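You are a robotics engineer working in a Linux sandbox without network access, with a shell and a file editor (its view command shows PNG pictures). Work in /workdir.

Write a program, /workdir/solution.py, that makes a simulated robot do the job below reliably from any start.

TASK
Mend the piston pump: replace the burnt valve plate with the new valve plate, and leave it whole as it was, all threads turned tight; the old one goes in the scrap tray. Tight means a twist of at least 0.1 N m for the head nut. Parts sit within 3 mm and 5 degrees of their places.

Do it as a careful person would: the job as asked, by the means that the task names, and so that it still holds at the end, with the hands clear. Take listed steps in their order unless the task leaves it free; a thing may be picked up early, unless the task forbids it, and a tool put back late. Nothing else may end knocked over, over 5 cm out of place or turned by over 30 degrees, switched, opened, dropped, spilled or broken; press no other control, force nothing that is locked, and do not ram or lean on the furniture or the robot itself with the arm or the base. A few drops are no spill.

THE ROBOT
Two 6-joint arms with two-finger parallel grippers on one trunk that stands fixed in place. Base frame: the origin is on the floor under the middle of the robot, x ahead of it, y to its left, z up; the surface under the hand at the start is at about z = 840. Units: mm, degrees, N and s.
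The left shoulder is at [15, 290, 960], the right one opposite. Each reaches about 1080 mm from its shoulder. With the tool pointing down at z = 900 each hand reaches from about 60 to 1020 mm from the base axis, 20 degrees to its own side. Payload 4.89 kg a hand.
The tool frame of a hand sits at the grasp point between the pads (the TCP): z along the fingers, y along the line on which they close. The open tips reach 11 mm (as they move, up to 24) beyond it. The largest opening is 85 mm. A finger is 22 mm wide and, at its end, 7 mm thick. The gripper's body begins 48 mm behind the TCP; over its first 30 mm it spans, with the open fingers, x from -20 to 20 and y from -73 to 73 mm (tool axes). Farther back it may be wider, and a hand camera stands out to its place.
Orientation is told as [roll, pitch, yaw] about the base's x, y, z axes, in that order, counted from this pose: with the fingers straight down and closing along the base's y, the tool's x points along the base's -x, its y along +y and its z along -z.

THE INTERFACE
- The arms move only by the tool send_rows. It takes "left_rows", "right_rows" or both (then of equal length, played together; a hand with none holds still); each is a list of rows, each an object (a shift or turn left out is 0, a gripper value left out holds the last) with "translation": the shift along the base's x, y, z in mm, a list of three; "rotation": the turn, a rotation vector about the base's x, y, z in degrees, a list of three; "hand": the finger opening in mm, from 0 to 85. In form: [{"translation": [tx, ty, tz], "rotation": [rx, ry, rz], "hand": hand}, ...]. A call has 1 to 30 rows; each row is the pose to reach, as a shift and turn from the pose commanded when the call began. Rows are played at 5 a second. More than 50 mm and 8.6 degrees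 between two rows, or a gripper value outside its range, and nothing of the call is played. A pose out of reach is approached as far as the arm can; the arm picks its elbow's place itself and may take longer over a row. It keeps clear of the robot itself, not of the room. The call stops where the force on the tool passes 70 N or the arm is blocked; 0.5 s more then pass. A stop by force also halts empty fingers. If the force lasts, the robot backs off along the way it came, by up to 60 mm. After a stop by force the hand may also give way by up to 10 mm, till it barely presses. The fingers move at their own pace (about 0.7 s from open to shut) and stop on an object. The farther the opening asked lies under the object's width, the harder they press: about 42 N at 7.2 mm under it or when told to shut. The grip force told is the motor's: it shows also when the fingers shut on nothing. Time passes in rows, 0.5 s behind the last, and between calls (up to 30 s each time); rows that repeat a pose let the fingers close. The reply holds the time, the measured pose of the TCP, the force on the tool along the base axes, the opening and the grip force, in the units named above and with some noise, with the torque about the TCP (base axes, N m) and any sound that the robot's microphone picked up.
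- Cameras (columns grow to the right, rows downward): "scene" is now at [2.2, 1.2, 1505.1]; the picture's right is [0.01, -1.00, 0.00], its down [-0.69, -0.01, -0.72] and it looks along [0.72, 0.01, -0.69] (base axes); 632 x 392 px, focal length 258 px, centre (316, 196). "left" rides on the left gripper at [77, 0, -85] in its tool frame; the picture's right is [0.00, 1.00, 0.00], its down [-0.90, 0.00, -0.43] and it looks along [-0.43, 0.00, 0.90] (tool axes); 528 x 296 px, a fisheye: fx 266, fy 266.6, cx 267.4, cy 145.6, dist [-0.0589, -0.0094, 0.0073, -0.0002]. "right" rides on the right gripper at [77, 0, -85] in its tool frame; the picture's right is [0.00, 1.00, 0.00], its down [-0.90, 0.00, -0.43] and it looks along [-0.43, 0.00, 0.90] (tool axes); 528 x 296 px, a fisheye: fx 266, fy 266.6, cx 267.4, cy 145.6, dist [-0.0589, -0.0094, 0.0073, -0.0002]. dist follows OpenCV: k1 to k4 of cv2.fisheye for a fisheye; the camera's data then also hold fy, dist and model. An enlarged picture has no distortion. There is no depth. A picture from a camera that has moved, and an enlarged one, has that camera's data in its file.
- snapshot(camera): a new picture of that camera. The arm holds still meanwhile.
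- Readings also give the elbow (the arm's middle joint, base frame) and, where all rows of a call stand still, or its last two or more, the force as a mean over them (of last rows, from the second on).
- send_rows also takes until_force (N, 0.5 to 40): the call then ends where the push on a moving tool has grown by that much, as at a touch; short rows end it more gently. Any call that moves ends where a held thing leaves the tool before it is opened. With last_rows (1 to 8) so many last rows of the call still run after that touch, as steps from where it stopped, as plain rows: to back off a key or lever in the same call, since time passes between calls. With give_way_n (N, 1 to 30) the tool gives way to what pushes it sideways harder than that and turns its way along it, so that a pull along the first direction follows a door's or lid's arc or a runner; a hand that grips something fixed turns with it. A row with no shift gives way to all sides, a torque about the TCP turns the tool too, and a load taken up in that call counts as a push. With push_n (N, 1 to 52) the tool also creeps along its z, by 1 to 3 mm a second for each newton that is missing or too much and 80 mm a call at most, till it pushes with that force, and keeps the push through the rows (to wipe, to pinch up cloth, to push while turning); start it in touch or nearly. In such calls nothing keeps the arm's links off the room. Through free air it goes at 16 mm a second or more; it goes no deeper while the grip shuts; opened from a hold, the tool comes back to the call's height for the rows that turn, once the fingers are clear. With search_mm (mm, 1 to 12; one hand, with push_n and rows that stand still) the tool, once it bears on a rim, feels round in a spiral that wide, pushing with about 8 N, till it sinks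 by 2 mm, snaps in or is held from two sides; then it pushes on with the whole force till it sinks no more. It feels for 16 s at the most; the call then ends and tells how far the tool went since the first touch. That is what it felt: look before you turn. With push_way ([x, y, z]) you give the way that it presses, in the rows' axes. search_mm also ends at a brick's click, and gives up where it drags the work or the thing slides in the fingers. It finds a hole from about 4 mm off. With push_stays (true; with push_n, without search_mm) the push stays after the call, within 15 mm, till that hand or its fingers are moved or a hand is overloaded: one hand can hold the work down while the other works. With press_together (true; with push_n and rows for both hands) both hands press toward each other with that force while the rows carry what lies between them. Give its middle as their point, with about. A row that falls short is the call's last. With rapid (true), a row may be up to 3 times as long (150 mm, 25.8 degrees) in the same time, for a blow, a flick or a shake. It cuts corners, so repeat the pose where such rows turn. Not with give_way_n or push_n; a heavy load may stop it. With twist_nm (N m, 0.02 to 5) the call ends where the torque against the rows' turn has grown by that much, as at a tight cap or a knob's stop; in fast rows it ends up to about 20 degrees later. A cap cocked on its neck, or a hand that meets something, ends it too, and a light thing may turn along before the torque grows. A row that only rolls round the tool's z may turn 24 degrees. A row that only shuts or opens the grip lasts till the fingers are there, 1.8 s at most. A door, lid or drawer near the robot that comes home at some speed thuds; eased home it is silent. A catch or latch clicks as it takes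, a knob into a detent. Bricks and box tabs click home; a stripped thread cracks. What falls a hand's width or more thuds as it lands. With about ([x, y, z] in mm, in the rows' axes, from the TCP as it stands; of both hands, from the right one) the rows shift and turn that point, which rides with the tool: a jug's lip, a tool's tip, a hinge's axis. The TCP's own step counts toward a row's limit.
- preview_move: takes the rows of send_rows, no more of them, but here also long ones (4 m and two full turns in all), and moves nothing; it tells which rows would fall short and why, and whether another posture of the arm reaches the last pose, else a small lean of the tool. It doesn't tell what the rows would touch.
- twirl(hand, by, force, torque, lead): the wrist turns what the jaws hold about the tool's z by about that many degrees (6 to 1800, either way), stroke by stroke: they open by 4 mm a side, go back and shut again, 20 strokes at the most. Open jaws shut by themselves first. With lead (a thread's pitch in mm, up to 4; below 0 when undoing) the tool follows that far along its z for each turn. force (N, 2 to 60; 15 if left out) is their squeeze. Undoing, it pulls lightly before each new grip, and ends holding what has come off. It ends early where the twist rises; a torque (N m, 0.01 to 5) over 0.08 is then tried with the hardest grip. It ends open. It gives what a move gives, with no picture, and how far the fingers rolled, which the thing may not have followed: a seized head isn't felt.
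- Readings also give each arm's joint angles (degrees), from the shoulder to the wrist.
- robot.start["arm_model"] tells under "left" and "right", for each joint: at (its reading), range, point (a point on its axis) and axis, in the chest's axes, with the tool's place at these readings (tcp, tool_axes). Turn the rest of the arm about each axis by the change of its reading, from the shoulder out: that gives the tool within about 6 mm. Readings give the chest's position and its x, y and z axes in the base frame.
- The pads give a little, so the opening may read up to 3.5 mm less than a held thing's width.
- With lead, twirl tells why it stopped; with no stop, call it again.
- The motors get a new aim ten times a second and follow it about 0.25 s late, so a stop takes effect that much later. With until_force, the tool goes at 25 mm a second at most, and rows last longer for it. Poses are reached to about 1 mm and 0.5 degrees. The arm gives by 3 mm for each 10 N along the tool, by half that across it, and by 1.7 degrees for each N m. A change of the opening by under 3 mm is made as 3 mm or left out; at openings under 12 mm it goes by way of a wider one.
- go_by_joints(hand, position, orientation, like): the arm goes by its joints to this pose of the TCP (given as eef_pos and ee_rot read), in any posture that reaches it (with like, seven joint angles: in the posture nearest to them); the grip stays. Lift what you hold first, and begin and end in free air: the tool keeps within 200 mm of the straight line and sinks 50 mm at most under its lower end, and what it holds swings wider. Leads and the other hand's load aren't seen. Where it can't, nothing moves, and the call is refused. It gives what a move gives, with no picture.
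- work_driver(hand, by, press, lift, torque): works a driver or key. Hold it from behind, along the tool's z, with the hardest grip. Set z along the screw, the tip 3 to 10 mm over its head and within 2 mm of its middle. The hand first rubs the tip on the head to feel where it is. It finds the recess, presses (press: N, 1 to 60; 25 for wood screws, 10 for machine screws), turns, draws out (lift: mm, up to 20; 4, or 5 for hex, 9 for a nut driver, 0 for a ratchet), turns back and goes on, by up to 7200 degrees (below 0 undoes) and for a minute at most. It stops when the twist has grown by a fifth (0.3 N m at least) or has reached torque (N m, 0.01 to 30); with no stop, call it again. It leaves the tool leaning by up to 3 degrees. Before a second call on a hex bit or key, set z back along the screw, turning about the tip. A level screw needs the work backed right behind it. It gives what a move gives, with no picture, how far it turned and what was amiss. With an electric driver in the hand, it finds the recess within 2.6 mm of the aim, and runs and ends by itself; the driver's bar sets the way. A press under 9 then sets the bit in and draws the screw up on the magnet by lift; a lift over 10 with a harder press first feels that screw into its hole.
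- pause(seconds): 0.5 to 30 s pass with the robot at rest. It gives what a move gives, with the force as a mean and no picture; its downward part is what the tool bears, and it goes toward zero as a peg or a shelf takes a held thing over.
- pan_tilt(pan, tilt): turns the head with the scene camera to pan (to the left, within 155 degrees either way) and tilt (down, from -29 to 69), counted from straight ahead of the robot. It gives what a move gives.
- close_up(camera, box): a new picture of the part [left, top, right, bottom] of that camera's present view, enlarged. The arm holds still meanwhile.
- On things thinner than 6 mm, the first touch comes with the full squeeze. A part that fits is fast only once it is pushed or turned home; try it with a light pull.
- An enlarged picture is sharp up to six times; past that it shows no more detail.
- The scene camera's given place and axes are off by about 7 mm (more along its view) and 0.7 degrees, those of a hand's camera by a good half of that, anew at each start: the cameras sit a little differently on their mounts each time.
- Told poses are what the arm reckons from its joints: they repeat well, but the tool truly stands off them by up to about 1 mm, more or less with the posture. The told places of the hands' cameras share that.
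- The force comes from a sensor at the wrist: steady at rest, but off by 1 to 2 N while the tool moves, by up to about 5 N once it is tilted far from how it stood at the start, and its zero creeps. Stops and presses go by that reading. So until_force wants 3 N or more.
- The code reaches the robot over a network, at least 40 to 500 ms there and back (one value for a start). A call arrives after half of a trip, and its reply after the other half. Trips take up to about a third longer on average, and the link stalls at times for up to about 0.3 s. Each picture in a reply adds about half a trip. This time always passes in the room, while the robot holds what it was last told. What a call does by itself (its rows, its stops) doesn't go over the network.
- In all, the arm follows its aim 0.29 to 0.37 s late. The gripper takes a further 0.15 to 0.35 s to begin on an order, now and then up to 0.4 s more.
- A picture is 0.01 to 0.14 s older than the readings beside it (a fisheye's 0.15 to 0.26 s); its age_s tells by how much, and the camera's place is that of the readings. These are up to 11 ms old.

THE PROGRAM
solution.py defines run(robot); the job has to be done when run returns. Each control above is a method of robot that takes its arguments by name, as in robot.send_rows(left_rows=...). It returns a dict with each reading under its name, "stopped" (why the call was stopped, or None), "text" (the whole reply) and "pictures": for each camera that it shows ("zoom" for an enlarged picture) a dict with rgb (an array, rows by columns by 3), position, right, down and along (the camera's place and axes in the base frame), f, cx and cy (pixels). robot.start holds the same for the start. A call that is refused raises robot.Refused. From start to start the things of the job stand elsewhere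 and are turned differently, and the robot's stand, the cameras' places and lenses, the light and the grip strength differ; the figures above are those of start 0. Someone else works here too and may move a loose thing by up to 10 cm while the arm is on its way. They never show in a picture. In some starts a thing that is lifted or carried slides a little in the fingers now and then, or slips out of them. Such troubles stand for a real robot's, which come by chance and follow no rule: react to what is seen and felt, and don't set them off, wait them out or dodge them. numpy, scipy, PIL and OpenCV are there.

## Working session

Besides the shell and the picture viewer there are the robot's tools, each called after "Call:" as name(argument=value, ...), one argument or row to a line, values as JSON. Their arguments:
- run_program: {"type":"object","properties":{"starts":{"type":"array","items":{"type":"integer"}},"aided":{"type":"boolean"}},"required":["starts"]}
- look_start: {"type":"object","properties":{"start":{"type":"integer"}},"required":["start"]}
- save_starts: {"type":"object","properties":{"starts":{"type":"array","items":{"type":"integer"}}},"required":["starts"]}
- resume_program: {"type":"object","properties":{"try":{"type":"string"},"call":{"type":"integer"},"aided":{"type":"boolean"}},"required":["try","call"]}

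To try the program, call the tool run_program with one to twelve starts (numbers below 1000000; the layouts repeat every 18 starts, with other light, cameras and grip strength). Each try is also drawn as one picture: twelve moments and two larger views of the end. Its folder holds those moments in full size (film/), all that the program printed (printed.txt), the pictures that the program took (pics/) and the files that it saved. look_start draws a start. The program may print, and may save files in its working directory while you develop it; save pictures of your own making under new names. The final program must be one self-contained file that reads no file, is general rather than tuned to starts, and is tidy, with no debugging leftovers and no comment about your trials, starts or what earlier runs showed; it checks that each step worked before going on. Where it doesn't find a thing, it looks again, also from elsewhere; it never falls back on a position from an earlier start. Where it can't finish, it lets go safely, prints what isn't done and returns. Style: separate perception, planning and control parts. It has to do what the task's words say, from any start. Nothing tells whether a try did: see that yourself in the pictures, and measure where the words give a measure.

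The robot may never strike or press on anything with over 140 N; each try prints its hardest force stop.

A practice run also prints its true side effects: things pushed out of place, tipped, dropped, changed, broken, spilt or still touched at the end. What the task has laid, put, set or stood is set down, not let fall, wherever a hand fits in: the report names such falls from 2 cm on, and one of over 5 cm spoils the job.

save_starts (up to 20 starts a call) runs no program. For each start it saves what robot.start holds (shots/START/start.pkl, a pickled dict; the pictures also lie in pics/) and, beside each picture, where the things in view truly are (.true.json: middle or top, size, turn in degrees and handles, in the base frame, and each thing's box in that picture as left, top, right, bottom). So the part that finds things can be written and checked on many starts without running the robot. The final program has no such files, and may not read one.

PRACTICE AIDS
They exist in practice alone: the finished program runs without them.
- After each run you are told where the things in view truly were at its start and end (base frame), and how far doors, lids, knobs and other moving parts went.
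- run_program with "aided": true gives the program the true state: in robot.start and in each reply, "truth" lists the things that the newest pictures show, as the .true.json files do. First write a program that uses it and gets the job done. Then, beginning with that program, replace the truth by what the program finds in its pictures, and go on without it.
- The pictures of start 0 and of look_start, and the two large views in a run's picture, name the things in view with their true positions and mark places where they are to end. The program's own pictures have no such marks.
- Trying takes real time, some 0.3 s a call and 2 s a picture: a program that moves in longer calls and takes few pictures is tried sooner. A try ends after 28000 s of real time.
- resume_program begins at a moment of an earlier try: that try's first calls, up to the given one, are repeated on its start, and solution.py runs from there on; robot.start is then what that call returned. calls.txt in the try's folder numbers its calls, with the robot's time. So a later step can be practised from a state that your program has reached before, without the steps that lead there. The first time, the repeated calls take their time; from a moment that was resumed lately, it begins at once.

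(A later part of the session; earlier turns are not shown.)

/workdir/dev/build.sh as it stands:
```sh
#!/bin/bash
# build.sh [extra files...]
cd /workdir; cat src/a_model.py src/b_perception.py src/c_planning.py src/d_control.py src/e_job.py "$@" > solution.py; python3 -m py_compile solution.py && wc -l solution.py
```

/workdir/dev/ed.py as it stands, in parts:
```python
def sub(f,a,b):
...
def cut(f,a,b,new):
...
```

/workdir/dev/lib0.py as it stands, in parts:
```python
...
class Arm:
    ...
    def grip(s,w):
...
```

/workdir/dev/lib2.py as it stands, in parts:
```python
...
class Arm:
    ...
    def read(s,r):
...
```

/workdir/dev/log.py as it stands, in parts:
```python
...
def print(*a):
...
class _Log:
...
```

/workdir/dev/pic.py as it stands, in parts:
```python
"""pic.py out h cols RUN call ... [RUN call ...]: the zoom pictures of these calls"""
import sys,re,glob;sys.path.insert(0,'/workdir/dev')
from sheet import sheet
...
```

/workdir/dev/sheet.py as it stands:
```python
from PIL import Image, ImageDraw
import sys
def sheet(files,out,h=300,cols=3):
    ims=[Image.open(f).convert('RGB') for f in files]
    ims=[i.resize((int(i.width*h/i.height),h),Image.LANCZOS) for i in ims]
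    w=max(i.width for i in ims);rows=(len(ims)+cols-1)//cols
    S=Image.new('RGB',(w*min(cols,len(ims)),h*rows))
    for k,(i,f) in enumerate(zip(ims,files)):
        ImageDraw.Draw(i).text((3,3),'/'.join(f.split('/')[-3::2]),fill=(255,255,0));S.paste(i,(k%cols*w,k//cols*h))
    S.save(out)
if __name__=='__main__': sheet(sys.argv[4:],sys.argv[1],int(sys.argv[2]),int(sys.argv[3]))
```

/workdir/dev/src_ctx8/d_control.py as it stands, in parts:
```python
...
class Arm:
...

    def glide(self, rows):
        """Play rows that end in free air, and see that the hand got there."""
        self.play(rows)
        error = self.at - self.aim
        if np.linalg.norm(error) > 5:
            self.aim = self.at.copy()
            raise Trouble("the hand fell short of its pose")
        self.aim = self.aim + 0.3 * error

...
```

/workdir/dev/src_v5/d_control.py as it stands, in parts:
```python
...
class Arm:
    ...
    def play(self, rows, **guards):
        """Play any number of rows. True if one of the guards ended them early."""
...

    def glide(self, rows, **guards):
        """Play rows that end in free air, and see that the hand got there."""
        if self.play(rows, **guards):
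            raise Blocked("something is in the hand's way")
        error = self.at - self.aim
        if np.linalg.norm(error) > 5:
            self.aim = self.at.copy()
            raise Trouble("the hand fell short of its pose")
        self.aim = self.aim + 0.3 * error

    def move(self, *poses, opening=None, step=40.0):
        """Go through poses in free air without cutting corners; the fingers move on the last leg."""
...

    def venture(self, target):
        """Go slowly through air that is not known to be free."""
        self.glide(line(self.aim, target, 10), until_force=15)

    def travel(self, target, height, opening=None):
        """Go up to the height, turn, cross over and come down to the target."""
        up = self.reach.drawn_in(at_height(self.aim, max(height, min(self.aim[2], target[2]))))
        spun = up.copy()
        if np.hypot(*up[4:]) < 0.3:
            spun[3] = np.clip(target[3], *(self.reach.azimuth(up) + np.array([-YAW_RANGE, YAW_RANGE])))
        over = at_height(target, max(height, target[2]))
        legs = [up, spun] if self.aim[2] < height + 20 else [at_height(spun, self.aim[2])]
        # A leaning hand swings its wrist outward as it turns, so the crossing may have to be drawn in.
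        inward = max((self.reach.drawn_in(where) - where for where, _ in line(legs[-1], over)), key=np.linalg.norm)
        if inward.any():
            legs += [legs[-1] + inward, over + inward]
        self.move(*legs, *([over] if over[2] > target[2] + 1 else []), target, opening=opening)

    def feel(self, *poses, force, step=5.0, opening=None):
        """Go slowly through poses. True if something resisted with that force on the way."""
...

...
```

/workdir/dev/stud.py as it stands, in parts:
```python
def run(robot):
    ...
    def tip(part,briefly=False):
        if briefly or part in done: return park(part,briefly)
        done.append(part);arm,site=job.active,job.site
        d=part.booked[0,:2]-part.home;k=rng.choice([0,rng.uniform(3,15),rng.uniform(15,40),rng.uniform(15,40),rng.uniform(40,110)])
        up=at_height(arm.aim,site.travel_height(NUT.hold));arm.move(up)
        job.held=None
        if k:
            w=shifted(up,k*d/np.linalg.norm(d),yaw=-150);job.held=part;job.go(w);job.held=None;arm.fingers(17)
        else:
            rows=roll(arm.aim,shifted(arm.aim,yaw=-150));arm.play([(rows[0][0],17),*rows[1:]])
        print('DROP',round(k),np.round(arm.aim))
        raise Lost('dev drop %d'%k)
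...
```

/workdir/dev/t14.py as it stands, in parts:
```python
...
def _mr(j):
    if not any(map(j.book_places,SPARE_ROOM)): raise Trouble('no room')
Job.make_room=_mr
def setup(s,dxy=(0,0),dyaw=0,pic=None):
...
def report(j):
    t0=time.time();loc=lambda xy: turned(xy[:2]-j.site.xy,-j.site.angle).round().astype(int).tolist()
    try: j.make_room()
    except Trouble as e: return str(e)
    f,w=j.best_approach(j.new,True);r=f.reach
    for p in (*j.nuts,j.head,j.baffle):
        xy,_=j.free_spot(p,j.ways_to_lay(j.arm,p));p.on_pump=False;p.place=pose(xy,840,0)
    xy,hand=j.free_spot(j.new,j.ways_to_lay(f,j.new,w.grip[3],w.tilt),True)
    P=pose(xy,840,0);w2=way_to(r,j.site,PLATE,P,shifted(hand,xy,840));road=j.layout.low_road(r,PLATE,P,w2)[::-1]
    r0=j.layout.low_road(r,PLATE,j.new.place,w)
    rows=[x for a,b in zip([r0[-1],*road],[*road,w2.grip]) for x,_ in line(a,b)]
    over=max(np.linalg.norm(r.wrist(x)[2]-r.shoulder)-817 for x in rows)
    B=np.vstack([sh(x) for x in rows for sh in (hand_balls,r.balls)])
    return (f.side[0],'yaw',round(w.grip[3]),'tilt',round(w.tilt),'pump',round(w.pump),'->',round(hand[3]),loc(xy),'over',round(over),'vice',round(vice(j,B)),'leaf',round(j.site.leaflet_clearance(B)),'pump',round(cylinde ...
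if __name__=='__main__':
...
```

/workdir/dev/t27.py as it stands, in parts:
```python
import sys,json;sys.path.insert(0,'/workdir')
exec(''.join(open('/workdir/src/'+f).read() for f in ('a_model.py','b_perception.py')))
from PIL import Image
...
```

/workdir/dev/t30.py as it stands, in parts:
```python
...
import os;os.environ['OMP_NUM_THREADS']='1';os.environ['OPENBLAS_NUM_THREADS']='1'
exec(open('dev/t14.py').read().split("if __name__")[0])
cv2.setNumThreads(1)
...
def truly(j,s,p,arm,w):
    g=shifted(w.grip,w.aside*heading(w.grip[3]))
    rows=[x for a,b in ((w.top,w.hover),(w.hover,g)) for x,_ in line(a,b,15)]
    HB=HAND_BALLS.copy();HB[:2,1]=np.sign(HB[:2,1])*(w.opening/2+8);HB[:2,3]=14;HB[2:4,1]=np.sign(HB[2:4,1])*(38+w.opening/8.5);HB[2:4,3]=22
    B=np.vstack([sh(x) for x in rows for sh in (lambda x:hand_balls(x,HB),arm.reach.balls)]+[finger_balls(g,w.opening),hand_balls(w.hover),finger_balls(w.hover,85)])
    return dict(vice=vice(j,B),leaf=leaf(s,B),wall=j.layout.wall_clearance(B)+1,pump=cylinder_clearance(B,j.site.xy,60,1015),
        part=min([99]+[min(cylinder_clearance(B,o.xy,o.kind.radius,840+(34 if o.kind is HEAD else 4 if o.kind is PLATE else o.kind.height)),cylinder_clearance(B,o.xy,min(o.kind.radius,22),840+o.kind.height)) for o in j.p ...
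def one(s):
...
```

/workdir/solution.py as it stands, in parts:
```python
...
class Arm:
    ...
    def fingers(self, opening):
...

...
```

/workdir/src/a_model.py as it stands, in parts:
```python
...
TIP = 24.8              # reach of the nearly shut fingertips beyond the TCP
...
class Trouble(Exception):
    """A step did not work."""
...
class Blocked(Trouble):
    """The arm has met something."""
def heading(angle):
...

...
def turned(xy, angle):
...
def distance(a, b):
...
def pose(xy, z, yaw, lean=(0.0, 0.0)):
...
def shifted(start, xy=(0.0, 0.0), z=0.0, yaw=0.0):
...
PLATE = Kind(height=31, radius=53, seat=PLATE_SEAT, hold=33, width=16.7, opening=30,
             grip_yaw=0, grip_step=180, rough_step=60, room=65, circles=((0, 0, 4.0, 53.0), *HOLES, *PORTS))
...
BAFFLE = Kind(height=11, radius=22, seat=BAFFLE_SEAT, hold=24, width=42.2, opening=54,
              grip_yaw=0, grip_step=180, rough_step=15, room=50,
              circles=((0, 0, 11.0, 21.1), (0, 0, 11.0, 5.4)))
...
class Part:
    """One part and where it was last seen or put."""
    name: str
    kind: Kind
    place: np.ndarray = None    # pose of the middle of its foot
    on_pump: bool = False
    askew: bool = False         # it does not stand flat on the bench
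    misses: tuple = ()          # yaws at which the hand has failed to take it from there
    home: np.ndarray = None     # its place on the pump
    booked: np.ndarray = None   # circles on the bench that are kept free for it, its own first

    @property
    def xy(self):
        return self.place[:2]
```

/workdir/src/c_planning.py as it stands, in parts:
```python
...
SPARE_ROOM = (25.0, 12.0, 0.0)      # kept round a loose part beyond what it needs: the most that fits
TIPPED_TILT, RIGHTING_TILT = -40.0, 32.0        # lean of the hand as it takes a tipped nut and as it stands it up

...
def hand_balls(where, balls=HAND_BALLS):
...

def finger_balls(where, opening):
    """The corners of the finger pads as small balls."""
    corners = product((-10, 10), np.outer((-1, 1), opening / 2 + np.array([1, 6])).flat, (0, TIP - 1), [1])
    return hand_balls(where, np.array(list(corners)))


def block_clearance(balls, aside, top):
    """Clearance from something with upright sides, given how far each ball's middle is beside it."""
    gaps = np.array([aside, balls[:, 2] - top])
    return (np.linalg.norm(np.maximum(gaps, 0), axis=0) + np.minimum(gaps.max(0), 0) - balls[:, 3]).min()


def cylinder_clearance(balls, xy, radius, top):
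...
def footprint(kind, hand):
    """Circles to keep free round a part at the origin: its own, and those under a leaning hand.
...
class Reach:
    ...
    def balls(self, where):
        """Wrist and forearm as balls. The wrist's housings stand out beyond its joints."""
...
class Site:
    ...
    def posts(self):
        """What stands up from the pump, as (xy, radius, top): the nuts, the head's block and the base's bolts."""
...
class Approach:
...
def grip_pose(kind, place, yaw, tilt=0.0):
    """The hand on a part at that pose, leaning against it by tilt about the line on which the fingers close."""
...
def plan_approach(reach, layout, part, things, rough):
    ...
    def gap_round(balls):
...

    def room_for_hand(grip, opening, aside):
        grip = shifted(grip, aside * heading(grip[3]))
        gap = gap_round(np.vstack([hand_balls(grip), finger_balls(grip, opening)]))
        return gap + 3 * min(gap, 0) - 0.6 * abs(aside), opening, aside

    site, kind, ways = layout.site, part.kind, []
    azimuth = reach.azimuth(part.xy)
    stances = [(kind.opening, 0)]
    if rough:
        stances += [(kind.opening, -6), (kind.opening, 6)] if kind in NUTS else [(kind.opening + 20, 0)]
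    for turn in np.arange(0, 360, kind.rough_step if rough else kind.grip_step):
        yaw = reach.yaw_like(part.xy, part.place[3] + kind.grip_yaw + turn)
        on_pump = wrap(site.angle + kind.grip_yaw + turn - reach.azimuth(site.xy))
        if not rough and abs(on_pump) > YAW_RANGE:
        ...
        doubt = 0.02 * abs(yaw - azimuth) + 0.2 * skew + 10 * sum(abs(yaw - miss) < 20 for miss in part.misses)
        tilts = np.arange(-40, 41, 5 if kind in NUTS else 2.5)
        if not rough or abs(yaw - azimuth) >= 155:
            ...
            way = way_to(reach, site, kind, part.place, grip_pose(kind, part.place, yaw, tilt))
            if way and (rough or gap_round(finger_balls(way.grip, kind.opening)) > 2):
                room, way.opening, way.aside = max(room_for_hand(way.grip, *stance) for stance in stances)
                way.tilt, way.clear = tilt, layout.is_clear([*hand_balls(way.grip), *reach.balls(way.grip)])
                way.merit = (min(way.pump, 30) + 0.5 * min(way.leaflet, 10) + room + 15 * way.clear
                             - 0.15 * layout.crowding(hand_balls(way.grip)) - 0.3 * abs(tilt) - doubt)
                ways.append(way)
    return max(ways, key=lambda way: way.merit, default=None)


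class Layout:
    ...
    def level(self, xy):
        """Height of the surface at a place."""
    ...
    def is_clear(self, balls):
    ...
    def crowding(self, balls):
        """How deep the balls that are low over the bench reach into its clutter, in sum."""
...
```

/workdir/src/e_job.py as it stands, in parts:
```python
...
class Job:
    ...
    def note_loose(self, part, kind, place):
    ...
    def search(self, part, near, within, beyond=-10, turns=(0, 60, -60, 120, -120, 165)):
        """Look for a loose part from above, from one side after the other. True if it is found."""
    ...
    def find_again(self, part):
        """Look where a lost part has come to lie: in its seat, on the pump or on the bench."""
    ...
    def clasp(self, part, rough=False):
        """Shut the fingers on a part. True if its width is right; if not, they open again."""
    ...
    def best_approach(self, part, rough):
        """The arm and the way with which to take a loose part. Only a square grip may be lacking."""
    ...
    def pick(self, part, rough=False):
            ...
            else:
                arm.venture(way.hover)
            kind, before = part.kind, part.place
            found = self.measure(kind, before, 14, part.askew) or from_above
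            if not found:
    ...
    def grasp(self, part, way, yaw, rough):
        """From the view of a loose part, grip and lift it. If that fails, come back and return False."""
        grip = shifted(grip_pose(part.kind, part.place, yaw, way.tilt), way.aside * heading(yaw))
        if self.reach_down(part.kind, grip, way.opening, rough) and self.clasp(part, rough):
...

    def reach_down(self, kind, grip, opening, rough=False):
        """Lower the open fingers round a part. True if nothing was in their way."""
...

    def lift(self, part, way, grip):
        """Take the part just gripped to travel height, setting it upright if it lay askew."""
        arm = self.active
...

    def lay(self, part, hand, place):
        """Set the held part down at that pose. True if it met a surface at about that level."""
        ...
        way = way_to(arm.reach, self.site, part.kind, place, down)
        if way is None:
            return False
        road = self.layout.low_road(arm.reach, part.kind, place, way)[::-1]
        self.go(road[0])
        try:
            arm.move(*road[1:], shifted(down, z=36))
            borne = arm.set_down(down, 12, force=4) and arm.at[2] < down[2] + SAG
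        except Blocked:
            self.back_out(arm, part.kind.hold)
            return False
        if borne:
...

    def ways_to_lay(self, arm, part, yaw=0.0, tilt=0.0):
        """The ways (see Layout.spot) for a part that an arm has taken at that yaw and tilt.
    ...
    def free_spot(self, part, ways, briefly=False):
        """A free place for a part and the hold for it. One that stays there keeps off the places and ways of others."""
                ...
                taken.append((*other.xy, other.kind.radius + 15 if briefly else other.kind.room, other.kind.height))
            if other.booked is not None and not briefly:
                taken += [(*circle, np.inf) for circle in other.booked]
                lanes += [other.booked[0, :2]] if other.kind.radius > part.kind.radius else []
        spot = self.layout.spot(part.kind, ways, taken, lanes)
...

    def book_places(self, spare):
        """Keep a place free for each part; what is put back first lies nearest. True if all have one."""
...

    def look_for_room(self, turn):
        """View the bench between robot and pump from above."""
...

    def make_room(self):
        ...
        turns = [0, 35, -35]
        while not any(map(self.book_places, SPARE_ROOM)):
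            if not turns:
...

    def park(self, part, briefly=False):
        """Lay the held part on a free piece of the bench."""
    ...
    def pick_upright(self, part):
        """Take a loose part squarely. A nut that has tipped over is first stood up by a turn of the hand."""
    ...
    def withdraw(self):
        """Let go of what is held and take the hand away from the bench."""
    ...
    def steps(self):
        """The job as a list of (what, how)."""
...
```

```bash
cd /workdir && python3 - <<'E'
import sys; sys.path.insert(0,'/workdir/dev')
from ed import *
sub('c_planning.py','''                way.merit = (min(way.pump, 30) + 0.5 * min(way.leaflet, 10) + room + 15 * way.clear
                             - 0.15 * layout.crowding(hand_balls(way.grip)) - 0.3 * abs(tilt) - doubt)''','''                room -= 0.15 * layout.crowding(hand_balls(way.grip)) if small_and_afield else 0
                way.merit = (min(way.pump, 30) + 0.5 * min(way.leaflet, 10) + room + 15 * way.clear
                             - 0.3 * abs(tilt) - doubt)''')
sub('c_planning.py','''    stances = [(kind.opening, 0)]
''','''    small_and_afield = kind.radius < PLATE.radius and distance(part.xy, site.xy) > 200
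    stances = [(kind.opening, 0)]
''')
sub('c_planning.py','''np.arange(-40, 41, 5 if''','''np.arange(-MOST_TILT, MOST_TILT + 1, 5 if''')
sub('c_planning.py','''TIPPED_TILT, RIGHTING_TILT =''','''MOST_TILT = 40.0        # the hand leans by up to this much to reach a part
TIPPED_TILT, RIGHTING_TILT =''')
sub('a_model.py','''    booked: np.ndarray = None   # circles''','''    booked: tuple = ()          # circles''')
sub('e_job.py','''            if other.booked is not None and not briefly:''','''            if other.booked and not briefly:''')
sub('e_job.py','''[other.booked[0, :2]]''','''[other.booked[0][:2]]''')
cut('e_job.py','''    def book_places(''','''    def look_for_room(''','''    def book_places(self, spare, tilts):
        """Keep a place free for each part; what is put back first lies nearest. True if all have one.

        The new plate gets room for these further tilts of the hand too, since it may yet be moved.
        """
        self.layout.spare = spare
        for part in self.parts:
            part.booked = ()
        fetcher, way = self.best_approach(self.new, rough=True)
        grips = [(fetcher, self.new, way.grip[3], tilt) for tilt in (way.tilt, *tilts)]
        grips += [(self.arm, part) for part in (self.head, self.baffle, *self.nuts[::-1])]
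        try:
            for arm, part, *grip in grips:
                spot, hand = self.free_spot(part, self.ways_to_lay(arm, part, *grip))
                part.booked += tuple(footprint(part.kind, hand)[:, :3] + [*spot, 0])
        except Trouble:
            return False
        return True

''')
sub('e_job.py','''any(map(self.book_places, SPARE_ROOM)):''','''any(self.book_places(spare, tilts) for spare in SPARE_ROOM for tilts in ([MOST_TILT], [])):''')
sub('dev/t14.py','''    if not any(map(j.book_places,SPARE_ROOM)): raise Trouble('no room')''','''    j.how=next(((s,t) for s in SPARE_ROOM for t in ([MOST_TILT],[]) if j.book_places(s,t)),None)
    if not j.how: raise Trouble('no room')''')
sub('dev/t14.py','''    return (f.side[0],''','''    return (j.how,f.side[0],''')
sub('dev/stud.py','''part.booked[0,:2]''','''part.booked[0][:2]''')
# a light touch on the way down counts as a miss
sub('e_job.py','''            else:
                arm.venture(way.hover)
''','''            elif arm.feel(way.hover, force=15, step=10):
                part.misses += (way.grip[3],)
                arm.move(way.top)
                continue
''')
cut('d_control.py','''    def venture(''','''    def travel(''','')
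sub('d_control.py','''    def glide(self, rows, **guards):
        """Play rows that end in free air, and see that the hand got there."""
        if self.play(rows, **guards):
            raise Blocked("something is in the hand's way")
''','''    def glide(self, rows):
        """Play rows that end in free air, and see that the hand got there."""
        self.play(rows)
''')
E
grep -n "venture\|glide(" src/*.py; python3 dev/t30.py 8 | grep -v "out of reach" | cut -c1-120; python3 dev/t14.py | sed 's/ vice.*pump [0-9]* / /; s/, /,/g'
```

```text
src/d_control.py:73:    def glide(self, rows):
src/d_control.py:94:        self.glide(rows)
src/e_job.py:292:        arm.glide([(arm.aim, opening)] + line(arm.aim, shifted(arm.aim, z=kind.height + TIP - kind.hold + 12), 15))
0 2 oil baffle [-365, -175]->[-345, -114] sq r yaw 15 tilt 0.0 clear False {'vice': -3}
3 2 oil baffle [-325, -165]->[-397, -109] sq r yaw 15 tilt 0.0 clear False {'vice': -22}
3 2 oil baffle [-325, -165]->[-346, -86] sq r yaw 15 tilt 0.0 clear False {'vice': -11}
3 2 oil baffle [-325, -165]->[-340, -74] sq r yaw 15 tilt 0.0 clear False {'vice': -11}
3 2 oil baffle [-325, -165]->[-385, -122] sq r yaw 15 tilt 0.0 clear False {'vice': -13}
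3 6 head nut [-220, -40]->[-287, -56] sq r yaw 15 tilt 0.0 clear False {'vice': -15}
3 6 head nut [-220, -40]->[-288, 14] sq r yaw 15 tilt 0.0 clear False {'vice': -17}
4 4 head nut [-310, -180]->[-359, -104] sq r yaw 135 tilt 0.0 clear False {'vice': -6}
5 2 oil baffle [-375, -175]->[-370, -102] sq r yaw 15 tilt 0.0 clear False {'vice': -22}
5 2 oil baffle [-375, -175]->[-431, -120] sq r yaw 15 tilt 0.0 clear False {'vice': -15}
6 4 head nut [-355, -175]->[-356, -99] sq r yaw 135 tilt 0.0 clear False {'vice': -8}
8 0 new valve plate [12, 134]->[-47, 61] rough r yaw -63 tilt 35.0 clear False {'wall': -1}
8 2 oil baffle [-210, -55]->[-270, -44] sq r yaw 14 tilt 0.0 clear False {'vice': 0}
9 0 new valve plate [221, 68]->[301, 23] rough r yaw 39 tilt 40.0 clear False {'leaf': -26}
9 5 head nut [-365, -165]->[-426, -99] sq r yaw 75 tilt 0.0 clear False {'vice': -13}
10 1 new valve plate [-170, -205]->[-113, -216] sq l yaw -103 tilt 0.0 clear True {'leaf': -10}
11 4 head nut [-270, -330]->[-195, -329] sq l yaw -22 tilt 0.0 clear False {'leaf': -24}
11 4 head nut [-270, -330]->[-210, -310] sq l yaw -22 tilt 0.0 clear True {'leaf': -14}
12 5 head nut [-360, -175]->[-356, -129] sq r yaw 15 tilt 0.0 clear False {'vice': -1}
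12 5 head nut [-360, -175]->[-401, -112] sq r yaw 75 tilt 0.0 clear False {'vice': -1}
13 0 [347, 73]->[407, 0] no room for the new valve plate
13 4 head nut [-272, -138]->[-312, -97] sq l yaw -4 tilt 0.0 clear False {'vice': -17}
13 6 head nut [-301, 138]->[-335, 47] sq l yaw -124 tilt 0.0 clear False {'vice': -4}
14 1 new valve plate [-210, -210]->[-204, -308] sq l yaw -71 tilt 0.0 clear True {'leaf': -4}
14 1 new valve plate [-210, -210]->[-200, -253] sq l yaw -71 tilt 0.0 clear True {'leaf': -4}
14 7 head nut [-285, -135]->[-356, -94] sq l yaw 98 tilt 0.0 clear False {'vice': -13}
15 0 new valve plate [190, 30]->[223, -45] rough r yaw -104 tilt -17.5 clear False {'leaf': 0}
15 0 new valve plate [190, 30]->[238, -42] rough r yaw -104 tilt -22.5 clear False {'leaf': -8}
15 4 head nut [-360, -170]->[-452, -169] sq r yaw -105 tilt 0.0 clear False {'vice': -5}
15 5 head nut [-225, -55]->[-297, -36] sq r yaw 15 tilt 0.0 clear False {'vice': -24}
16 0 new valve plate [198, 81]->[254, 8] rough r yaw 63 tilt 25.0 clear False {'leaf': -25}
43 of 936
0 (25.0,[40.0]) l yaw -44 tilt 25 pump 45 -> 46 [-200,-195] over -11 [[-395,-185],[-310,-375],[-340,-285],[-360,-485],[-385,-425],[-390,-325]] 6
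1 (25.0,[40.0]) l yaw -42 tilt 5 pump 31 -> 3 [-195,-205] over -25 [[-390,-165],[-160,-60],[-275,-135],[-315,-355],[-380,-340],[-355,-280]] 4
2 (25.0,[40.0]) l yaw -62 tilt 32 pump 19 -> -107 [-210,-205] over -55 [[-380,-170],[95,130],[-355,-345],[-120,-150],[-385,-290],[-320,-290]] 4
3 (25.0,[40.0]) l yaw -28 tilt 25 pump 34 -> -73 [-140,-195] over -21 [[-355,-180],[-270,-335],[-360,-495],[-360,-430],[-355,-365],[-355,-300]] 6
4 (25.0,[40.0]) l yaw -44 tilt 18 pump 42 -> -134 [-165,-200] over -18 [[-375,-185],[-190,-60],[-370,-340],[-310,-360],[-325,-295],[-260,-305]] 5
5 (25.0,[40.0]) l yaw -82 tilt 30 pump 31 -> 53 [-245,-195] over -7 [[-405,-185],[-310,-390],[-360,-495],[-390,-435],[-400,-370],[-390,-305]] 6
6 (25.0,[40.0]) l yaw -71 tilt 22 pump 50 -> 64 [-265,-195] over -11 [[-350,-410],[-140,-55],[-220,-50],[-385,-305],[-360,-245],[-375,-185]] 6
7 (25.0,[40.0]) l yaw -30 tilt 15 pump 39 -> 15 [-165,-215] over -12 [[-350,-180],[-200,-60],[-330,-365],[-340,-300],[-270,-345],[-280,-280]] 5
8 (25.0,[40.0]) l yaw -63 tilt 2 pump 32 -> -63 [-255,-195] over -18 [[-315,-370],[-145,-60],[-420,-210],[-415,-295],[-370,-250],[-370,-175]] 5
9 (25.0,[40.0]) l yaw -21 tilt 22 pump 38 -> 24 [-190,-210] over -25 [[-395,-175],[-270,-350],[-405,-325],[-360,-430],[-355,-365],[-355,-290]] 6
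10 (25.0,[40.0]) l yaw -58 tilt 15 pump 16 -> -103 [-150,-190] over -22 [[-335,-155],[-220,-55],[-420,-310],[-270,-260],[-405,-375],[-410,-250]] 4
11 (25.0,[40.0]) l yaw -44 tilt 40 pump 32 -> -134 [-265,-195] over -87 [[-410,-160],[-180,-60],[-330,-370],[-270,-340],[-385,-340],[-390,-275]] 5
12 (25.0,[40.0]) l yaw -62 tilt 40 pump 119 -> -152 [-255,-190] over -18 [[-270,-350],[-190,-55],[-375,-410],[-380,-300],[-340,-250],[-360,-180]] 5
13 (25.0,[]) l yaw 14 tilt 10 pump 151 -> 59 [-205,-205] over -16 [[191,92],[-177,-71],[-131,-145],[-301,138],[-311,-219],[-293,-159]] 7
14 (25.0,[40.0]) l yaw -41 tilt 8 pump 33 -> 49 [-210,-200] over -24 [[-410,-165],[-185,-65],[-325,-245],[-330,-365],[-390,-345],[-375,-285]] 4
15 (25.0,[40.0]) l yaw -44 tilt 22 pump 35 -> 46 [-185,-195] over -10 [[-310,-395],[-220,-55],[-375,-295],[-385,-230],[-330,-255],[-350,-175]] 6
16 (25.0,[40.0]) l yaw -57 tilt 20 pump 67 -> 33 [-135,-200] over -7 [[-305,-350],[-190,-60],[-405,-200],[-360,-460],[-360,-245],[-350,-180]] 6
17 (25.0,[40.0]) l yaw -38 tilt 18 pump 49 -> 52 [-245,-200] over -33 [[-415,-160],[95,130],[-185,-60],[-325,-375],[-270,-345],[-375,-265]] 4
```

```bash
cd /workdir && python3 - <<'E'
import sys; sys.path.insert(0,'/workdir/dev')
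from ed import *
cut('c_planning.py','''            if way and (rough or gap_round''','''    return max(ways, key''','''            if way is None:
                continue
            crowding = layout.crowding(hand_balls(way.grip)) if small_and_afield else 0
            if rough or crowding < 25 and gap_round(finger_balls(way.grip, kind.opening)) > 2:
                room, way.opening, way.aside = max(room_for_hand(way.grip, *stance) for stance in stances)
                way.tilt, way.clear = tilt, layout.is_clear([*hand_balls(way.grip), *reach.balls(way.grip)])
                way.merit = (min(way.pump, 30) + 0.5 * min(way.leaflet, 10) + room + 15 * way.clear
                             - 0.15 * crowding - 0.3 * abs(tilt) - doubt)
                ways.append(way)
''')
E
python3 dev/t30.py 8 | grep -v "out of reach\|^[0-9]* [01] " | cut -c1-120
cat > dev/nasty.py <<'E'
def run(robot):
    """dev: lay baffle and nuts in tight places, note them 6 cm off, and take them up again"""
    robot=_Log(robot);job=Job(robot)
    for what,how in job.steps()[:10]: print('==',what);how()
    site=job.site;n=job.nuts
    for part,uv,yaw in ((job.baffle,(-170,-35),90),(n[0],(-398,-111),90),(job.baffle,(-135,-37),50),(n[1],(-287,-45),90),(job.baffle,(-385,-122),90),(n[2],(-200,-20),90),(job.baffle,(-288,-54),90),(n[3],None,0)):
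        try:
            print('== case',part.name,uv);job.pick_upright(part)
            if uv: xy=site.xy+turned(uv,site.angle)
            else:
                yaw=max((0,45,-45,90),key=lambda a:min(distance(job.head.xy-72*heading(a),o.xy) for o in (*n[:3],job.baffle)));xy=job.head.xy-72*heading(yaw)
            if any(distance(xy,o.xy)<o.kind.radius+40 for o in job.parts if o is not part and uv and not o.on_pump) or not job.lay(part,grip_pose(part.kind,np.zeros(6),yaw),pose(xy,job.layout.level(xy),0)):
                _b.print('skip',uv);job.park(part,True);continue
            part.place=shifted(part.place,(0,0),yaw=0);job.search(part,xy+(20,-55),200);k=robot.n
            print('== take');job.pick_upright(part);_b.print(part.name,uv,'calls',k,robot.n);job.park(part,True)
        except Lost: job.find_again(part);_b.print('slip',uv)
        except (Trouble,robot.Refused) as e: print('Stopped: %s %s'%(uv,e));job.withdraw()
    job.withdraw()
E
dev/build.sh dev/log.py dev/nasty.py
```

```text
0 2 oil baffle [-365, -175]->[-345, -114] sq r yaw 15 tilt 0.0 clear False {'vice': -3}
3 6 head nut [-220, -40]->[-287, -56] sq r yaw 15 tilt 0.0 clear False {'vice': -15}
3 6 head nut [-220, -40]->[-288, 14] sq r yaw 15 tilt 0.0 clear False {'vice': -17}
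4 4 head nut [-310, -180]->[-359, -104] sq r yaw 135 tilt 0.0 clear False {'vice': -6}
6 4 head nut [-355, -175]->[-356, -99] sq r yaw 135 tilt 0.0 clear False {'vice': -8}
8 2 oil baffle [-210, -55]->[-270, -44] sq r yaw 14 tilt 0.0 clear False {'vice': 0}
9 5 head nut [-365, -165]->[-426, -99] sq r yaw 75 tilt 0.0 clear False {'vice': -13}
11 4 head nut [-270, -330]->[-195, -329] sq l yaw -22 tilt 0.0 clear False {'leaf': -24}
11 4 head nut [-270, -330]->[-210, -310] sq l yaw -22 tilt 0.0 clear True {'leaf': -14}
12 5 head nut [-360, -175]->[-356, -129] sq r yaw 15 tilt 0.0 clear False {'vice': -1}
12 5 head nut [-360, -175]->[-401, -112] sq r yaw 75 tilt 0.0 clear False {'vice': -1}
13 4 head nut [-272, -138]->[-312, -97] sq l yaw -4 tilt 0.0 clear False {'vice': -17}
13 6 head nut [-301, 138]->[-335, 47] sq l yaw -124 tilt 0.0 clear False {'vice': -4}
14 7 head nut [-285, -135]->[-356, -94] sq l yaw 98 tilt 0.0 clear False {'vice': -13}
15 4 head nut [-360, -170]->[-452, -169] sq r yaw -105 tilt 0.0 clear False {'vice': -5}
15 5 head nut [-225, -55]->[-297, -36] sq r yaw 15 tilt 0.0 clear False {'vice': -24}
37 of 936
1790 solution.py
```

Call:
run_program(
  starts=[908,901,905],
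  aided=true,
)

```text
start 908: the program ran to its end; ended at 1057 s after 385 calls; force stops 0; side effects: none; picture: runs/070_start908/film.png
truly, at the start (base frame, mm): valve plate middle [787.0, 34.0, 857.0], turned -3.0 degrees; pad head middle [775.0, -100.0, 1000.0], turned 180.0 degrees; head nut middle [747.0, -134.0, 1015.0], turned -180.0 degrees; head nut middle [803.0, -134.0, 1015.0], turned -180.0 degrees; head nut middle [809.0, -72.0, 1015.0], turned -180.0 degrees; head nut middle [741.0, -72.0, 1015.0], turned -180.0 degrees; burnt valve plate middle [775.0, -100.0, 983.0], turned -180.0 degrees; scrap top [592.0, -25.0, 846.0], turned 180.0 degrees; vice jaw middle [310.0, -90.0, 910.0], slid to 0.0 (shut 0.0, open 80.0); scrap tray middle [592.0, -25.0, 856.0], turned 180.0 degrees; vice screw bar middle [235.0, -90.0, 886.0], turned to 0.0 degrees (shut 0.0, open 200.0)
truly, at the end (base frame, mm): valve plate middle [787.0, 34.0, 857.0], turned -3.0 degrees; oil baffle middle [483.0, -155.0, 845.0], turned 162.0 degrees; pad head middle [495.0, -450.0, 868.0], turned 104.0 degrees; head nut middle [536.0, -250.0, 849.0], turned 15.0 degrees; head nut middle [525.0, -314.0, 849.0], turned 74.0 degrees; head nut middle [645.0, -195.0, 851.0], turned -105.0 degrees; head nut middle [381.0, -275.0, 849.0], turned -106.0 degrees; burnt valve plate middle [775.0, -100.0, 983.0], turned -180.0 degrees; scrap top [592.0, -25.0, 846.0], turned 180.0 degrees
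truly, parts that move: vice jaw slides from 0 (shut) to 80 (open) mm: 0 at the start, 0 to 0 on the way, 0 at the end; vice screw bar turns from 0 (shut) to 200 (open) degrees: 0 at the start, 0 to 0 on the way, 0 at the end; spare ring pliers grip turns from 0 (shut) to 9 (open) degrees: -0 at the start, -0 to -0 on the way, -0 at the end; left carton flap turns from 0 (shut) to 190 (open) degrees: 100 at the start, 100 to 100 on the way, 100 at the end; back carton flap turns from 0 (shut) to 190 (open) degrees: 104 at the start, 104 to 104 on the way, 104 at the end
oil baffle (-170, -35) calls 147 166
slip (-398, -111)
oil baffle (-135, -37) calls 213 232
head nut (-287, -45) calls 254 261
oil baffle (-385, -122) calls 282 301
slip (-200, -20)
slip (-288, -54)
head nut None calls 372 379

start 901: the program ran to its end; ended at 1047 s after 376 calls; force stops 0; side effects: none; picture: runs/070_start901/film.png
truly, at the start (base frame, mm): valve plate middle [892.0, 67.0, 857.0], turned 78.0 degrees; pad head middle [725.0, 0.0, 1000.0], turned 180.0 degrees; head nut middle [697.0, -34.0, 1015.0], turned -180.0 degrees; head nut middle [753.0, -34.0, 1015.0], turned -180.0 degrees; head nut middle [759.0, 28.0, 1015.0], turned -180.0 degrees; head nut middle [691.0, 28.0, 1015.0], turned -180.0 degrees; burnt valve plate middle [725.0, 0.0, 983.0], turned -180.0 degrees; scrap top [542.0, 75.0, 846.0], turned 180.0 degrees; scrap tray middle [542.0, 75.0, 856.0], turned 180.0 degrees; vice jaw middle [260.0, 10.0, 910.0], slid to 0.0 (shut 0.0, open 80.0)
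truly, at the end (base frame, mm): valve plate middle [892.0, 67.0, 857.0], turned 78.0 degrees; oil baffle middle [586.0, -64.0, 847.0], turned -111.0 degrees; pad head middle [321.0, -165.0, 868.0], turned -112.0 degrees; head nut middle [535.0, -220.0, 849.0], turned -22.0 degrees; head nut middle [471.0, -220.0, 849.0], turned 157.0 degrees; head nut middle [535.0, -155.0, 849.0], turned -142.0 degrees; head nut middle [470.0, -154.0, 849.0], turned 157.0 degrees; burnt valve plate middle [725.0, 0.0, 983.0], turned 180.0 degrees; scrap top [542.0, 75.0, 846.0], turned 180.0 degrees; left carton flap middle [613.0, -775.0, 1081.0], turned to 100.0 degrees (shut 0.0, open 190.0)
truly, parts that move: vice jaw slides from 0 (shut) to 80 (open) mm: 0 at the start, 0 to 0 on the way, 0 at the end; left carton flap turns from 0 (shut) to 190 (open) degrees: 100 at the start, 100 to 100 on the way, 100 at the end; spare ring pliers grip turns from 0 (shut) to 9 (open) degrees: -0 at the start, -0 to -0 on the way, -0 at the end; vice screw bar turns from 0 (shut) to 200 (open) degrees: 0 at the start, 0 to 0 on the way, 0 at the end
oil baffle (-170, -35) calls 132 178
skip (-398, -111)
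oil baffle (-135, -37) calls 210 229
head nut (-287, -45) calls 251 258
skip (-385, -122)
head nut (-200, -20) calls 294 301
oil baffle (-288, -54) calls 321 340
head nut None calls 362 369

start 905: the program crashed; ended at 899 s after 318 calls; force stops 0; side effects: ve baffle is still touched; picture: runs/070_start905/film.png
truly, at the start (base frame, mm): valve plate middle [903.0, -64.0, 857.0], turned -22.0 degrees; pad head middle [725.0, -100.0, 1000.0], turned 180.0 degrees; head nut middle [697.0, -134.0, 1015.0], turned 180.0 degrees; head nut middle [753.0, -134.0, 1015.0], turned 180.0 degrees; head nut middle [759.0, -72.0, 1015.0], turned 180.0 degrees; head nut middle [691.0, -72.0, 1015.0], turned 180.0 degrees; burnt valve plate middle [725.0, -100.0, 983.0], turned 180.0 degrees; scrap top [542.0, -25.0, 846.0], turned 180.0 degrees; scrap tray middle [542.0, -25.0, 856.0], turned 180.0 degrees; vice jaw middle [260.0, -90.0, 910.0], slid to 0.0 (shut 0.0, open 80.0); piston pump leaflet middle [767.0, -302.0, 947.0], turned -179.0 degrees; vice screw bar middle [185.0, -90.0, 886.0], turned to 0.0 degrees (shut 0.0, open 200.0)
truly, at the end (base frame, mm): valve plate middle [903.0, -64.0, 857.0], turned -22.0 degrees; oil baffle middle [682.0, -140.0, 871.0], turned -158.0 degrees; pad head middle [410.0, -505.0, 868.0], turned 105.0 degrees; head nut middle [439.0, -380.0, 849.0], turned -105.0 degrees; head nut middle [480.0, -405.0, 849.0], turned -105.0 degrees; head nut middle [515.0, -150.0, 851.0], turned -105.0 degrees; head nut middle [381.0, -340.0, 849.0], turned -45.0 degrees; burnt valve plate middle [725.0, -100.0, 983.0], turned 180.0 degrees; scrap top [542.0, -25.0, 846.0], turned 180.0 degrees; piston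 pump leaflet middle [781.0, -309.0, 947.0], turned -177.0 degrees; scrap tray middle [542.0, -25.0, 856.0], turned 180.0 degrees; vice jaw middle [260.0, -90.0, 910.0], slid to 0.0 (shut 0.0, open 80.0)
truly, parts that move: vice jaw slides from 0 (shut) to 80 (open) mm: 0 at the start, 0 to 0 on the way, 0 at the end; vice screw bar turns from 0 (shut) to 200 (open) degrees: 0 at the start, 0 to 0 on the way, 0 at the end; spare ring pliers grip turns from 0 (shut) to 9 (open) degrees: -0 at the start, -0 to -0 on the way, -0 at the end
Looking for the head nut: it has slipped from the fingers.
Looking for the oil baffle: it has slipped from the fingers.
Trying again: the oil baffle could not be picked up.
Trying again: the oil baffle could not be picked up.
Trying again: the oil baffle could not be picked up.
Traceback (most recent call last):
  File "solution.py", line 1776, in run
    for what,how in job.steps()[:10]: print('==',what);how()
                                                       ~~~^^
  File "solution.py", line 1661, in carry
    take(part)
    ~~~~^^^^^^
  File "solution.py", line 1639, in take
    self.pick_upright(part)
    ~~~~~~~~~~~~~~~~~^^^^^^
  File "solution.py", line 1486, in pick_upright
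    self.pick(part)
    ~~~~~~~~~^^^^^^
  File "solution.py", line 1327, in pick
    self.bring_near(part)
    ~~~~~~~~~~~~~~~^^^^^^
  File "solution.py", line 1480, in bring_near
    self.pick(part, rough=True)
    ~~~~~~~~~^^^^^^^^^^^^^^^^^^
  File "solution.py", line 1351, in pick
    if as_planned and self.grasp(part, way, way.grip[3] + turn, rough):
                      ~~~~~~~~~~^^^^^^^^^^^^^^^^^^^^^^^^^^^^^^^^^^^^^^
  File "solution.py", line 1361, in grasp
    self.lift(part, way, grip)
    ~~~~~~~~~^^^^^^^^^^^^^^^^^
  File "solution.py", line 1377, in lift
    arm.move(shifted(grip, z=25), step=10)
    ~~~~~~~~^^^^^^^^^^^^^^^^^^^^^^^^^^^^^^
  File "solution.py", line 961, in move
    self.glide(rows)
    ~~~~~~~~~~^^^^^^
  File "solution.py", line 946, in glide
    raise Trouble("the hand fell short of its pose")
<run_path>.Trouble: the hand fell short of its pose
```

```bash
cd /workdir && L=runs/070_start905/log.txt; grep -n "left the tool" $L | cut -c1-130; awk '/Looking for the oil/{f=1} f' $L | grep "measure_fallen\|reach_down\|clasp" | sed -E 's/ real.*//; s/([0-9]+)\.[0-9]+/\1/g; s/, /,/g; s/<grasp//; s/measure_fallen .*->/M/' | (head -12; echo ...); tail -3 $L | cut -c1-160; grep -h "left the tool" runs/070_start908/log.txt | cut -c1-110; python3 - <<'E'
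import sys,glob;sys.path.insert(0,'dev')
from sheet import sheet
Z=sorted(glob.glob('runs/070_start905/pics/*_zoom.png'))
sheet([Z[11],Z[13],Z[16],Z[-1]],'dev/o.png',230,4)
E
```

```text
115:79 312.9 r move<lay<park 16 [477.0, -272.1, 940.3] [0.2, -0.2, 15.4] F [0.4, 0.1, -0.6] Tz 0.0 w 0.0 16 stopped in row 10 (rig
178:130 478.8 r move<travel<go 10 [582.1, -165.8, 1067.5] [0.0, 0.1, 15.4] F [1.1, 0.4, -0.6] Tz -0.01 w 24.8 1 stopped in row 10 
    M None 0s
    M None 0s
    M None 0s
    M None 0s
    M None 0s
    M None 0s
    M None 0s
    M None 0s
    M None 0s
    M None 0s
    M [664,-125,855,-0,1,1] 0s
154 516 r feel<reach_down 17 [656,-134,876] [-0,-30,30] F [1,-0,0] Tz 0 w 74 0  
...
316 896.2 r feel<reach_down<grasp 18 [675.3, -150.3, 878.2] [0.3, -36.0, 59.8] F [0.2, 0.0, 2.5] Tz -0.01 w 74.3 0   real 1015
317 897.7 r fingers<clasp<grasp 1 [675.1, -150.3, 877.7] [0.5, -36.1, 60.0] F [0.1, -0.5, 1.9] Tz 0.03 w 42.1 22   real 1017
318 899.1 r move<lift<grasp 3 [673.9, -154.1, 891.3] [1.9, -34.6, 58.5] F [-1.6, -11.2, -23.3] Tz -0.16 w 42.1 22   real 1019
178 602.3 r move<lift<grasp 19 [644.5, -193.9, 1035.2] [-0.1, 0.1, -46.7] F [0.1, -1.0, 0.1] Tz 0.01 w 0.0 30 
312 907.8 r move<lift<grasp 3 [381.1, -274.0, 897.2] [-0.5, -0.2, 13.4] F [-0.1, 0.0, -0.3] Tz 0.03 w 0.0 31 s
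342 970.0 r move<lift<grasp 8 [488.1, -153.8, 1068.4] [0.1, 10.0, -30.0] F [0.9, 0.0, -0.2] Tz 0.04 w 32.6 0 s
```

View /workdir/dev/o.png

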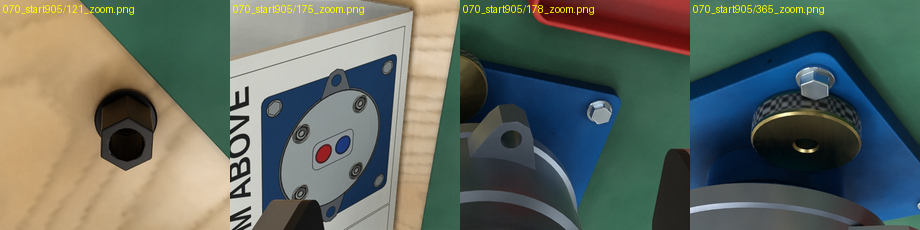

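```bash
cd /workdir && L=runs/070_start905/log.txt; awk '/Looking for the oil/{f=1} f' $L | grep "measure_fallen\|reach_down\|clasp\|feel<pick" | grep -v "None" | sed -E 's/ real.*//; s/([0-9]+)\.[0-9]+/\1/g; s/, /,/g; s/<grasp//; s/ *measure_fallen .*->/M/; s/ Tz -?0//; s/^[0-9]+ [0-9]+ //; s/fingers<|feel<//' | grep -v "w 5[34] 0" | head -24
```

```text
M [664,-125,855,-0,1,1] 0s
r pick<bring_near 13 [621,-144,944] [-0,-30,30] F [0,-0,-0] w 85 0  
r reach_down 17 [656,-134,876] [-0,-30,30] F [1,-0,0] w 74 0  
r clasp 1 [661,-145,880] [-2,-30,30] F [11,-31,5] w 34 21  
r pick<bring_near 13 [626,-149,945] [-0,-25,30] F [0,-0,0] w 85 0  
M [680,-132,856,0,2,0] 0s
r pick<bring_near 12 [631,-168,948] [3,-40,28] F [1,-1,0] w 85 0  
M [680,-138,854,0,2,1] 0s
r pick<bring_near 13 [637,-173,947] [3,-34,28] F [0,-1,0] w 85 0  
M [679,-138,854,0,1,1] 0s
r reach_down 18 [661,-153,911] [2,-34,29] F [0,-2,-0] w 74 0 TOUCH 
r pick<bring_near 13 [637,-174,947] [2,-36,29] F [1,-1,0] w 85 0  
M [682,-136,852,0,-0,1] 0s
r reach_down 19 [661,-152,912] [1,-36,29] F [0,-2,0] w 74 0 TOUCH 
r pick<bring_near 13 [637,-173,945] [0,-36,29] F [1,-1,0] w 85 0  
M [682,-137,852,0,0,1] 0s
r pick<bring_near 13 [637,-174,945] [0,-36,29] F [1,-1,0] w 85 0  
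M [682,-136,852,0,-0,1] 0s
r pick<bring_near 13 [636,-174,944] [0,-39,29] F [1,-1,0] w 85 0  
M [682,-136,852,0,-0,0] 0s
r pick<bring_near 13 [636,-174,944] [0,-39,29] F [1,-1,0] w 85 0  
M [683,-136,852,0,-0,0] 0s
r pick<bring_near 13 [636,-174,944] [0,-39,29] F [0,-1,0] w 85 0  
M [683,-136,852,0,-0,0] 0s
```

```bash
cd /workdir && python3 - <<'E'
import sys; sys.path.insert(0,'/workdir/dev')
from ed import *
cut('c_planning.py','def finger_balls(','def block_clearance(','''def finger_balls(where, opening, width):
    """The room that the finger pads sweep as they close from an opening to a width, as small balls."""
    across = np.outer((-1, 1), np.linspace(width / 2 + 1, opening / 2 + 6, 4)).flat
    return hand_balls(where, np.array(list(product((-10, 0, 10), across, (0, TIP / 2, TIP - 1), [1]))))


''')
sub('c_planning.py','finger_balls(grip, opening)','finger_balls(grip, opening, kind.width)')
sub('c_planning.py','finger_balls(way.grip, kind.opening)','finger_balls(way.grip, kind.opening, kind.width)')
sub('dev/t30.py','finger_balls(g,w.opening)','finger_balls(g,w.opening,w.opening)')
sub('dev/t30.py','finger_balls(w.hover,85)','finger_balls(w.hover,85,85)')
E
cat > dev/t32.py <<'E'
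exec(open('dev/t14.py').read().split("if __name__")[0])
j=setup(5);p=j.baffle;j.note_loose(p,BAFFLE,np.array([664,-125,855,0,1,1.]));t=time.time();a,w=j.best_approach(p,True)
print(a.side,w.grip.round(),w.opening,w.pump,[round(cylinder_clearance(finger_balls(w.grip,w.opening,42),*t),1) for t in j.site.posts()[5:]],time.time()-t)
E
python3 dev/t32.py; python3 dev/t14.py | sed -E 's/\(.*\) //; s/ over.*//' > /tmp/a; sed -E 's/ over.*//' dev/t14_after.txt | diff - /tmp/a
```

```text
right [ 653. -131.  877.   30.   15.  -26.] 74 10.718227763567938 [np.float64(133.4), np.float64(38.9), np.float64(1.8), np.float64(85.8)] 1.5578866004943848
2,3c2,3
< 1 l yaw -42 tilt 5 pump 31 -> 3 [-195, -195]
< 2 l yaw -62 tilt 32 pump 19 -> -107 [-210, -200]
---
> 1 l yaw -42 tilt 5 pump 31 -> 3 [-195, -205]
> 2 l yaw -62 tilt 32 pump 19 -> -107 [-210, -205]
12c12
< 11 l yaw -44 tilt 40 pump 32 -> 46 [-235, -205]
---
> 11 l yaw -44 tilt 40 pump 32 -> -134 [-265, -195]
```

```bash
cd /workdir && awk '/== take off the head$/{f=1} f' runs/070_start908/log.txt | head -7 | grep -o "r [a-z_<]* \|F \[[^]]*\]" | tr '\n' ' '; python3 - <<'E'
import sys; sys.path.insert(0,'/workdir/dev')
from ed import *
cut('e_job.py','''        grip = shifted(grip_pose(part.kind, part.place, yaw, way.tilt)''','''    def reach_down(''','''        arm, grip = self.active, shifted(grip_pose(part.kind, part.place, yaw, way.tilt), way.aside * heading(yaw))
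        if self.reach_down(part.kind, grip, way.opening, rough) and self.clasp(part, rough):
            caught = arm.feel(shifted(grip, z=25), force=20)
            if not caught:
                self.tilt, part.misses = way.tilt, ()
                self.lift(part, way, grip)
                return True
            self.held = None
            arm.fingers(way.opening)
        part.misses += (yaw,)
        arm.move(way.hover)
        return False

''')
sub('e_job.py','''        arm.move(shifted(grip, z=25), step=10)
''','')
sub('e_job.py','Take the part just gripped to travel height','Take the part just raised to travel height')
E
dev/build.sh && awk 'length>120' solution.py; cp solution.py dev/solution_v6.py; cp -r src dev/src_v6
```

```text
r move<travel<go  F [-0.2, -0.2, 0.5] r feel<reach_down<lift_off  F [0.5, -0.8, 0.9] r fingers<clasp<lift_off  F [0.3, -0.8, 0.9] r feel<lift_off<take  F [0.0, -0.4, -6.5] r move<travel<go  F [0.5, -0.6, -5.5] r move<lay<park  F [-0.3, -0.3, -4.8] 1734 solution.py
```

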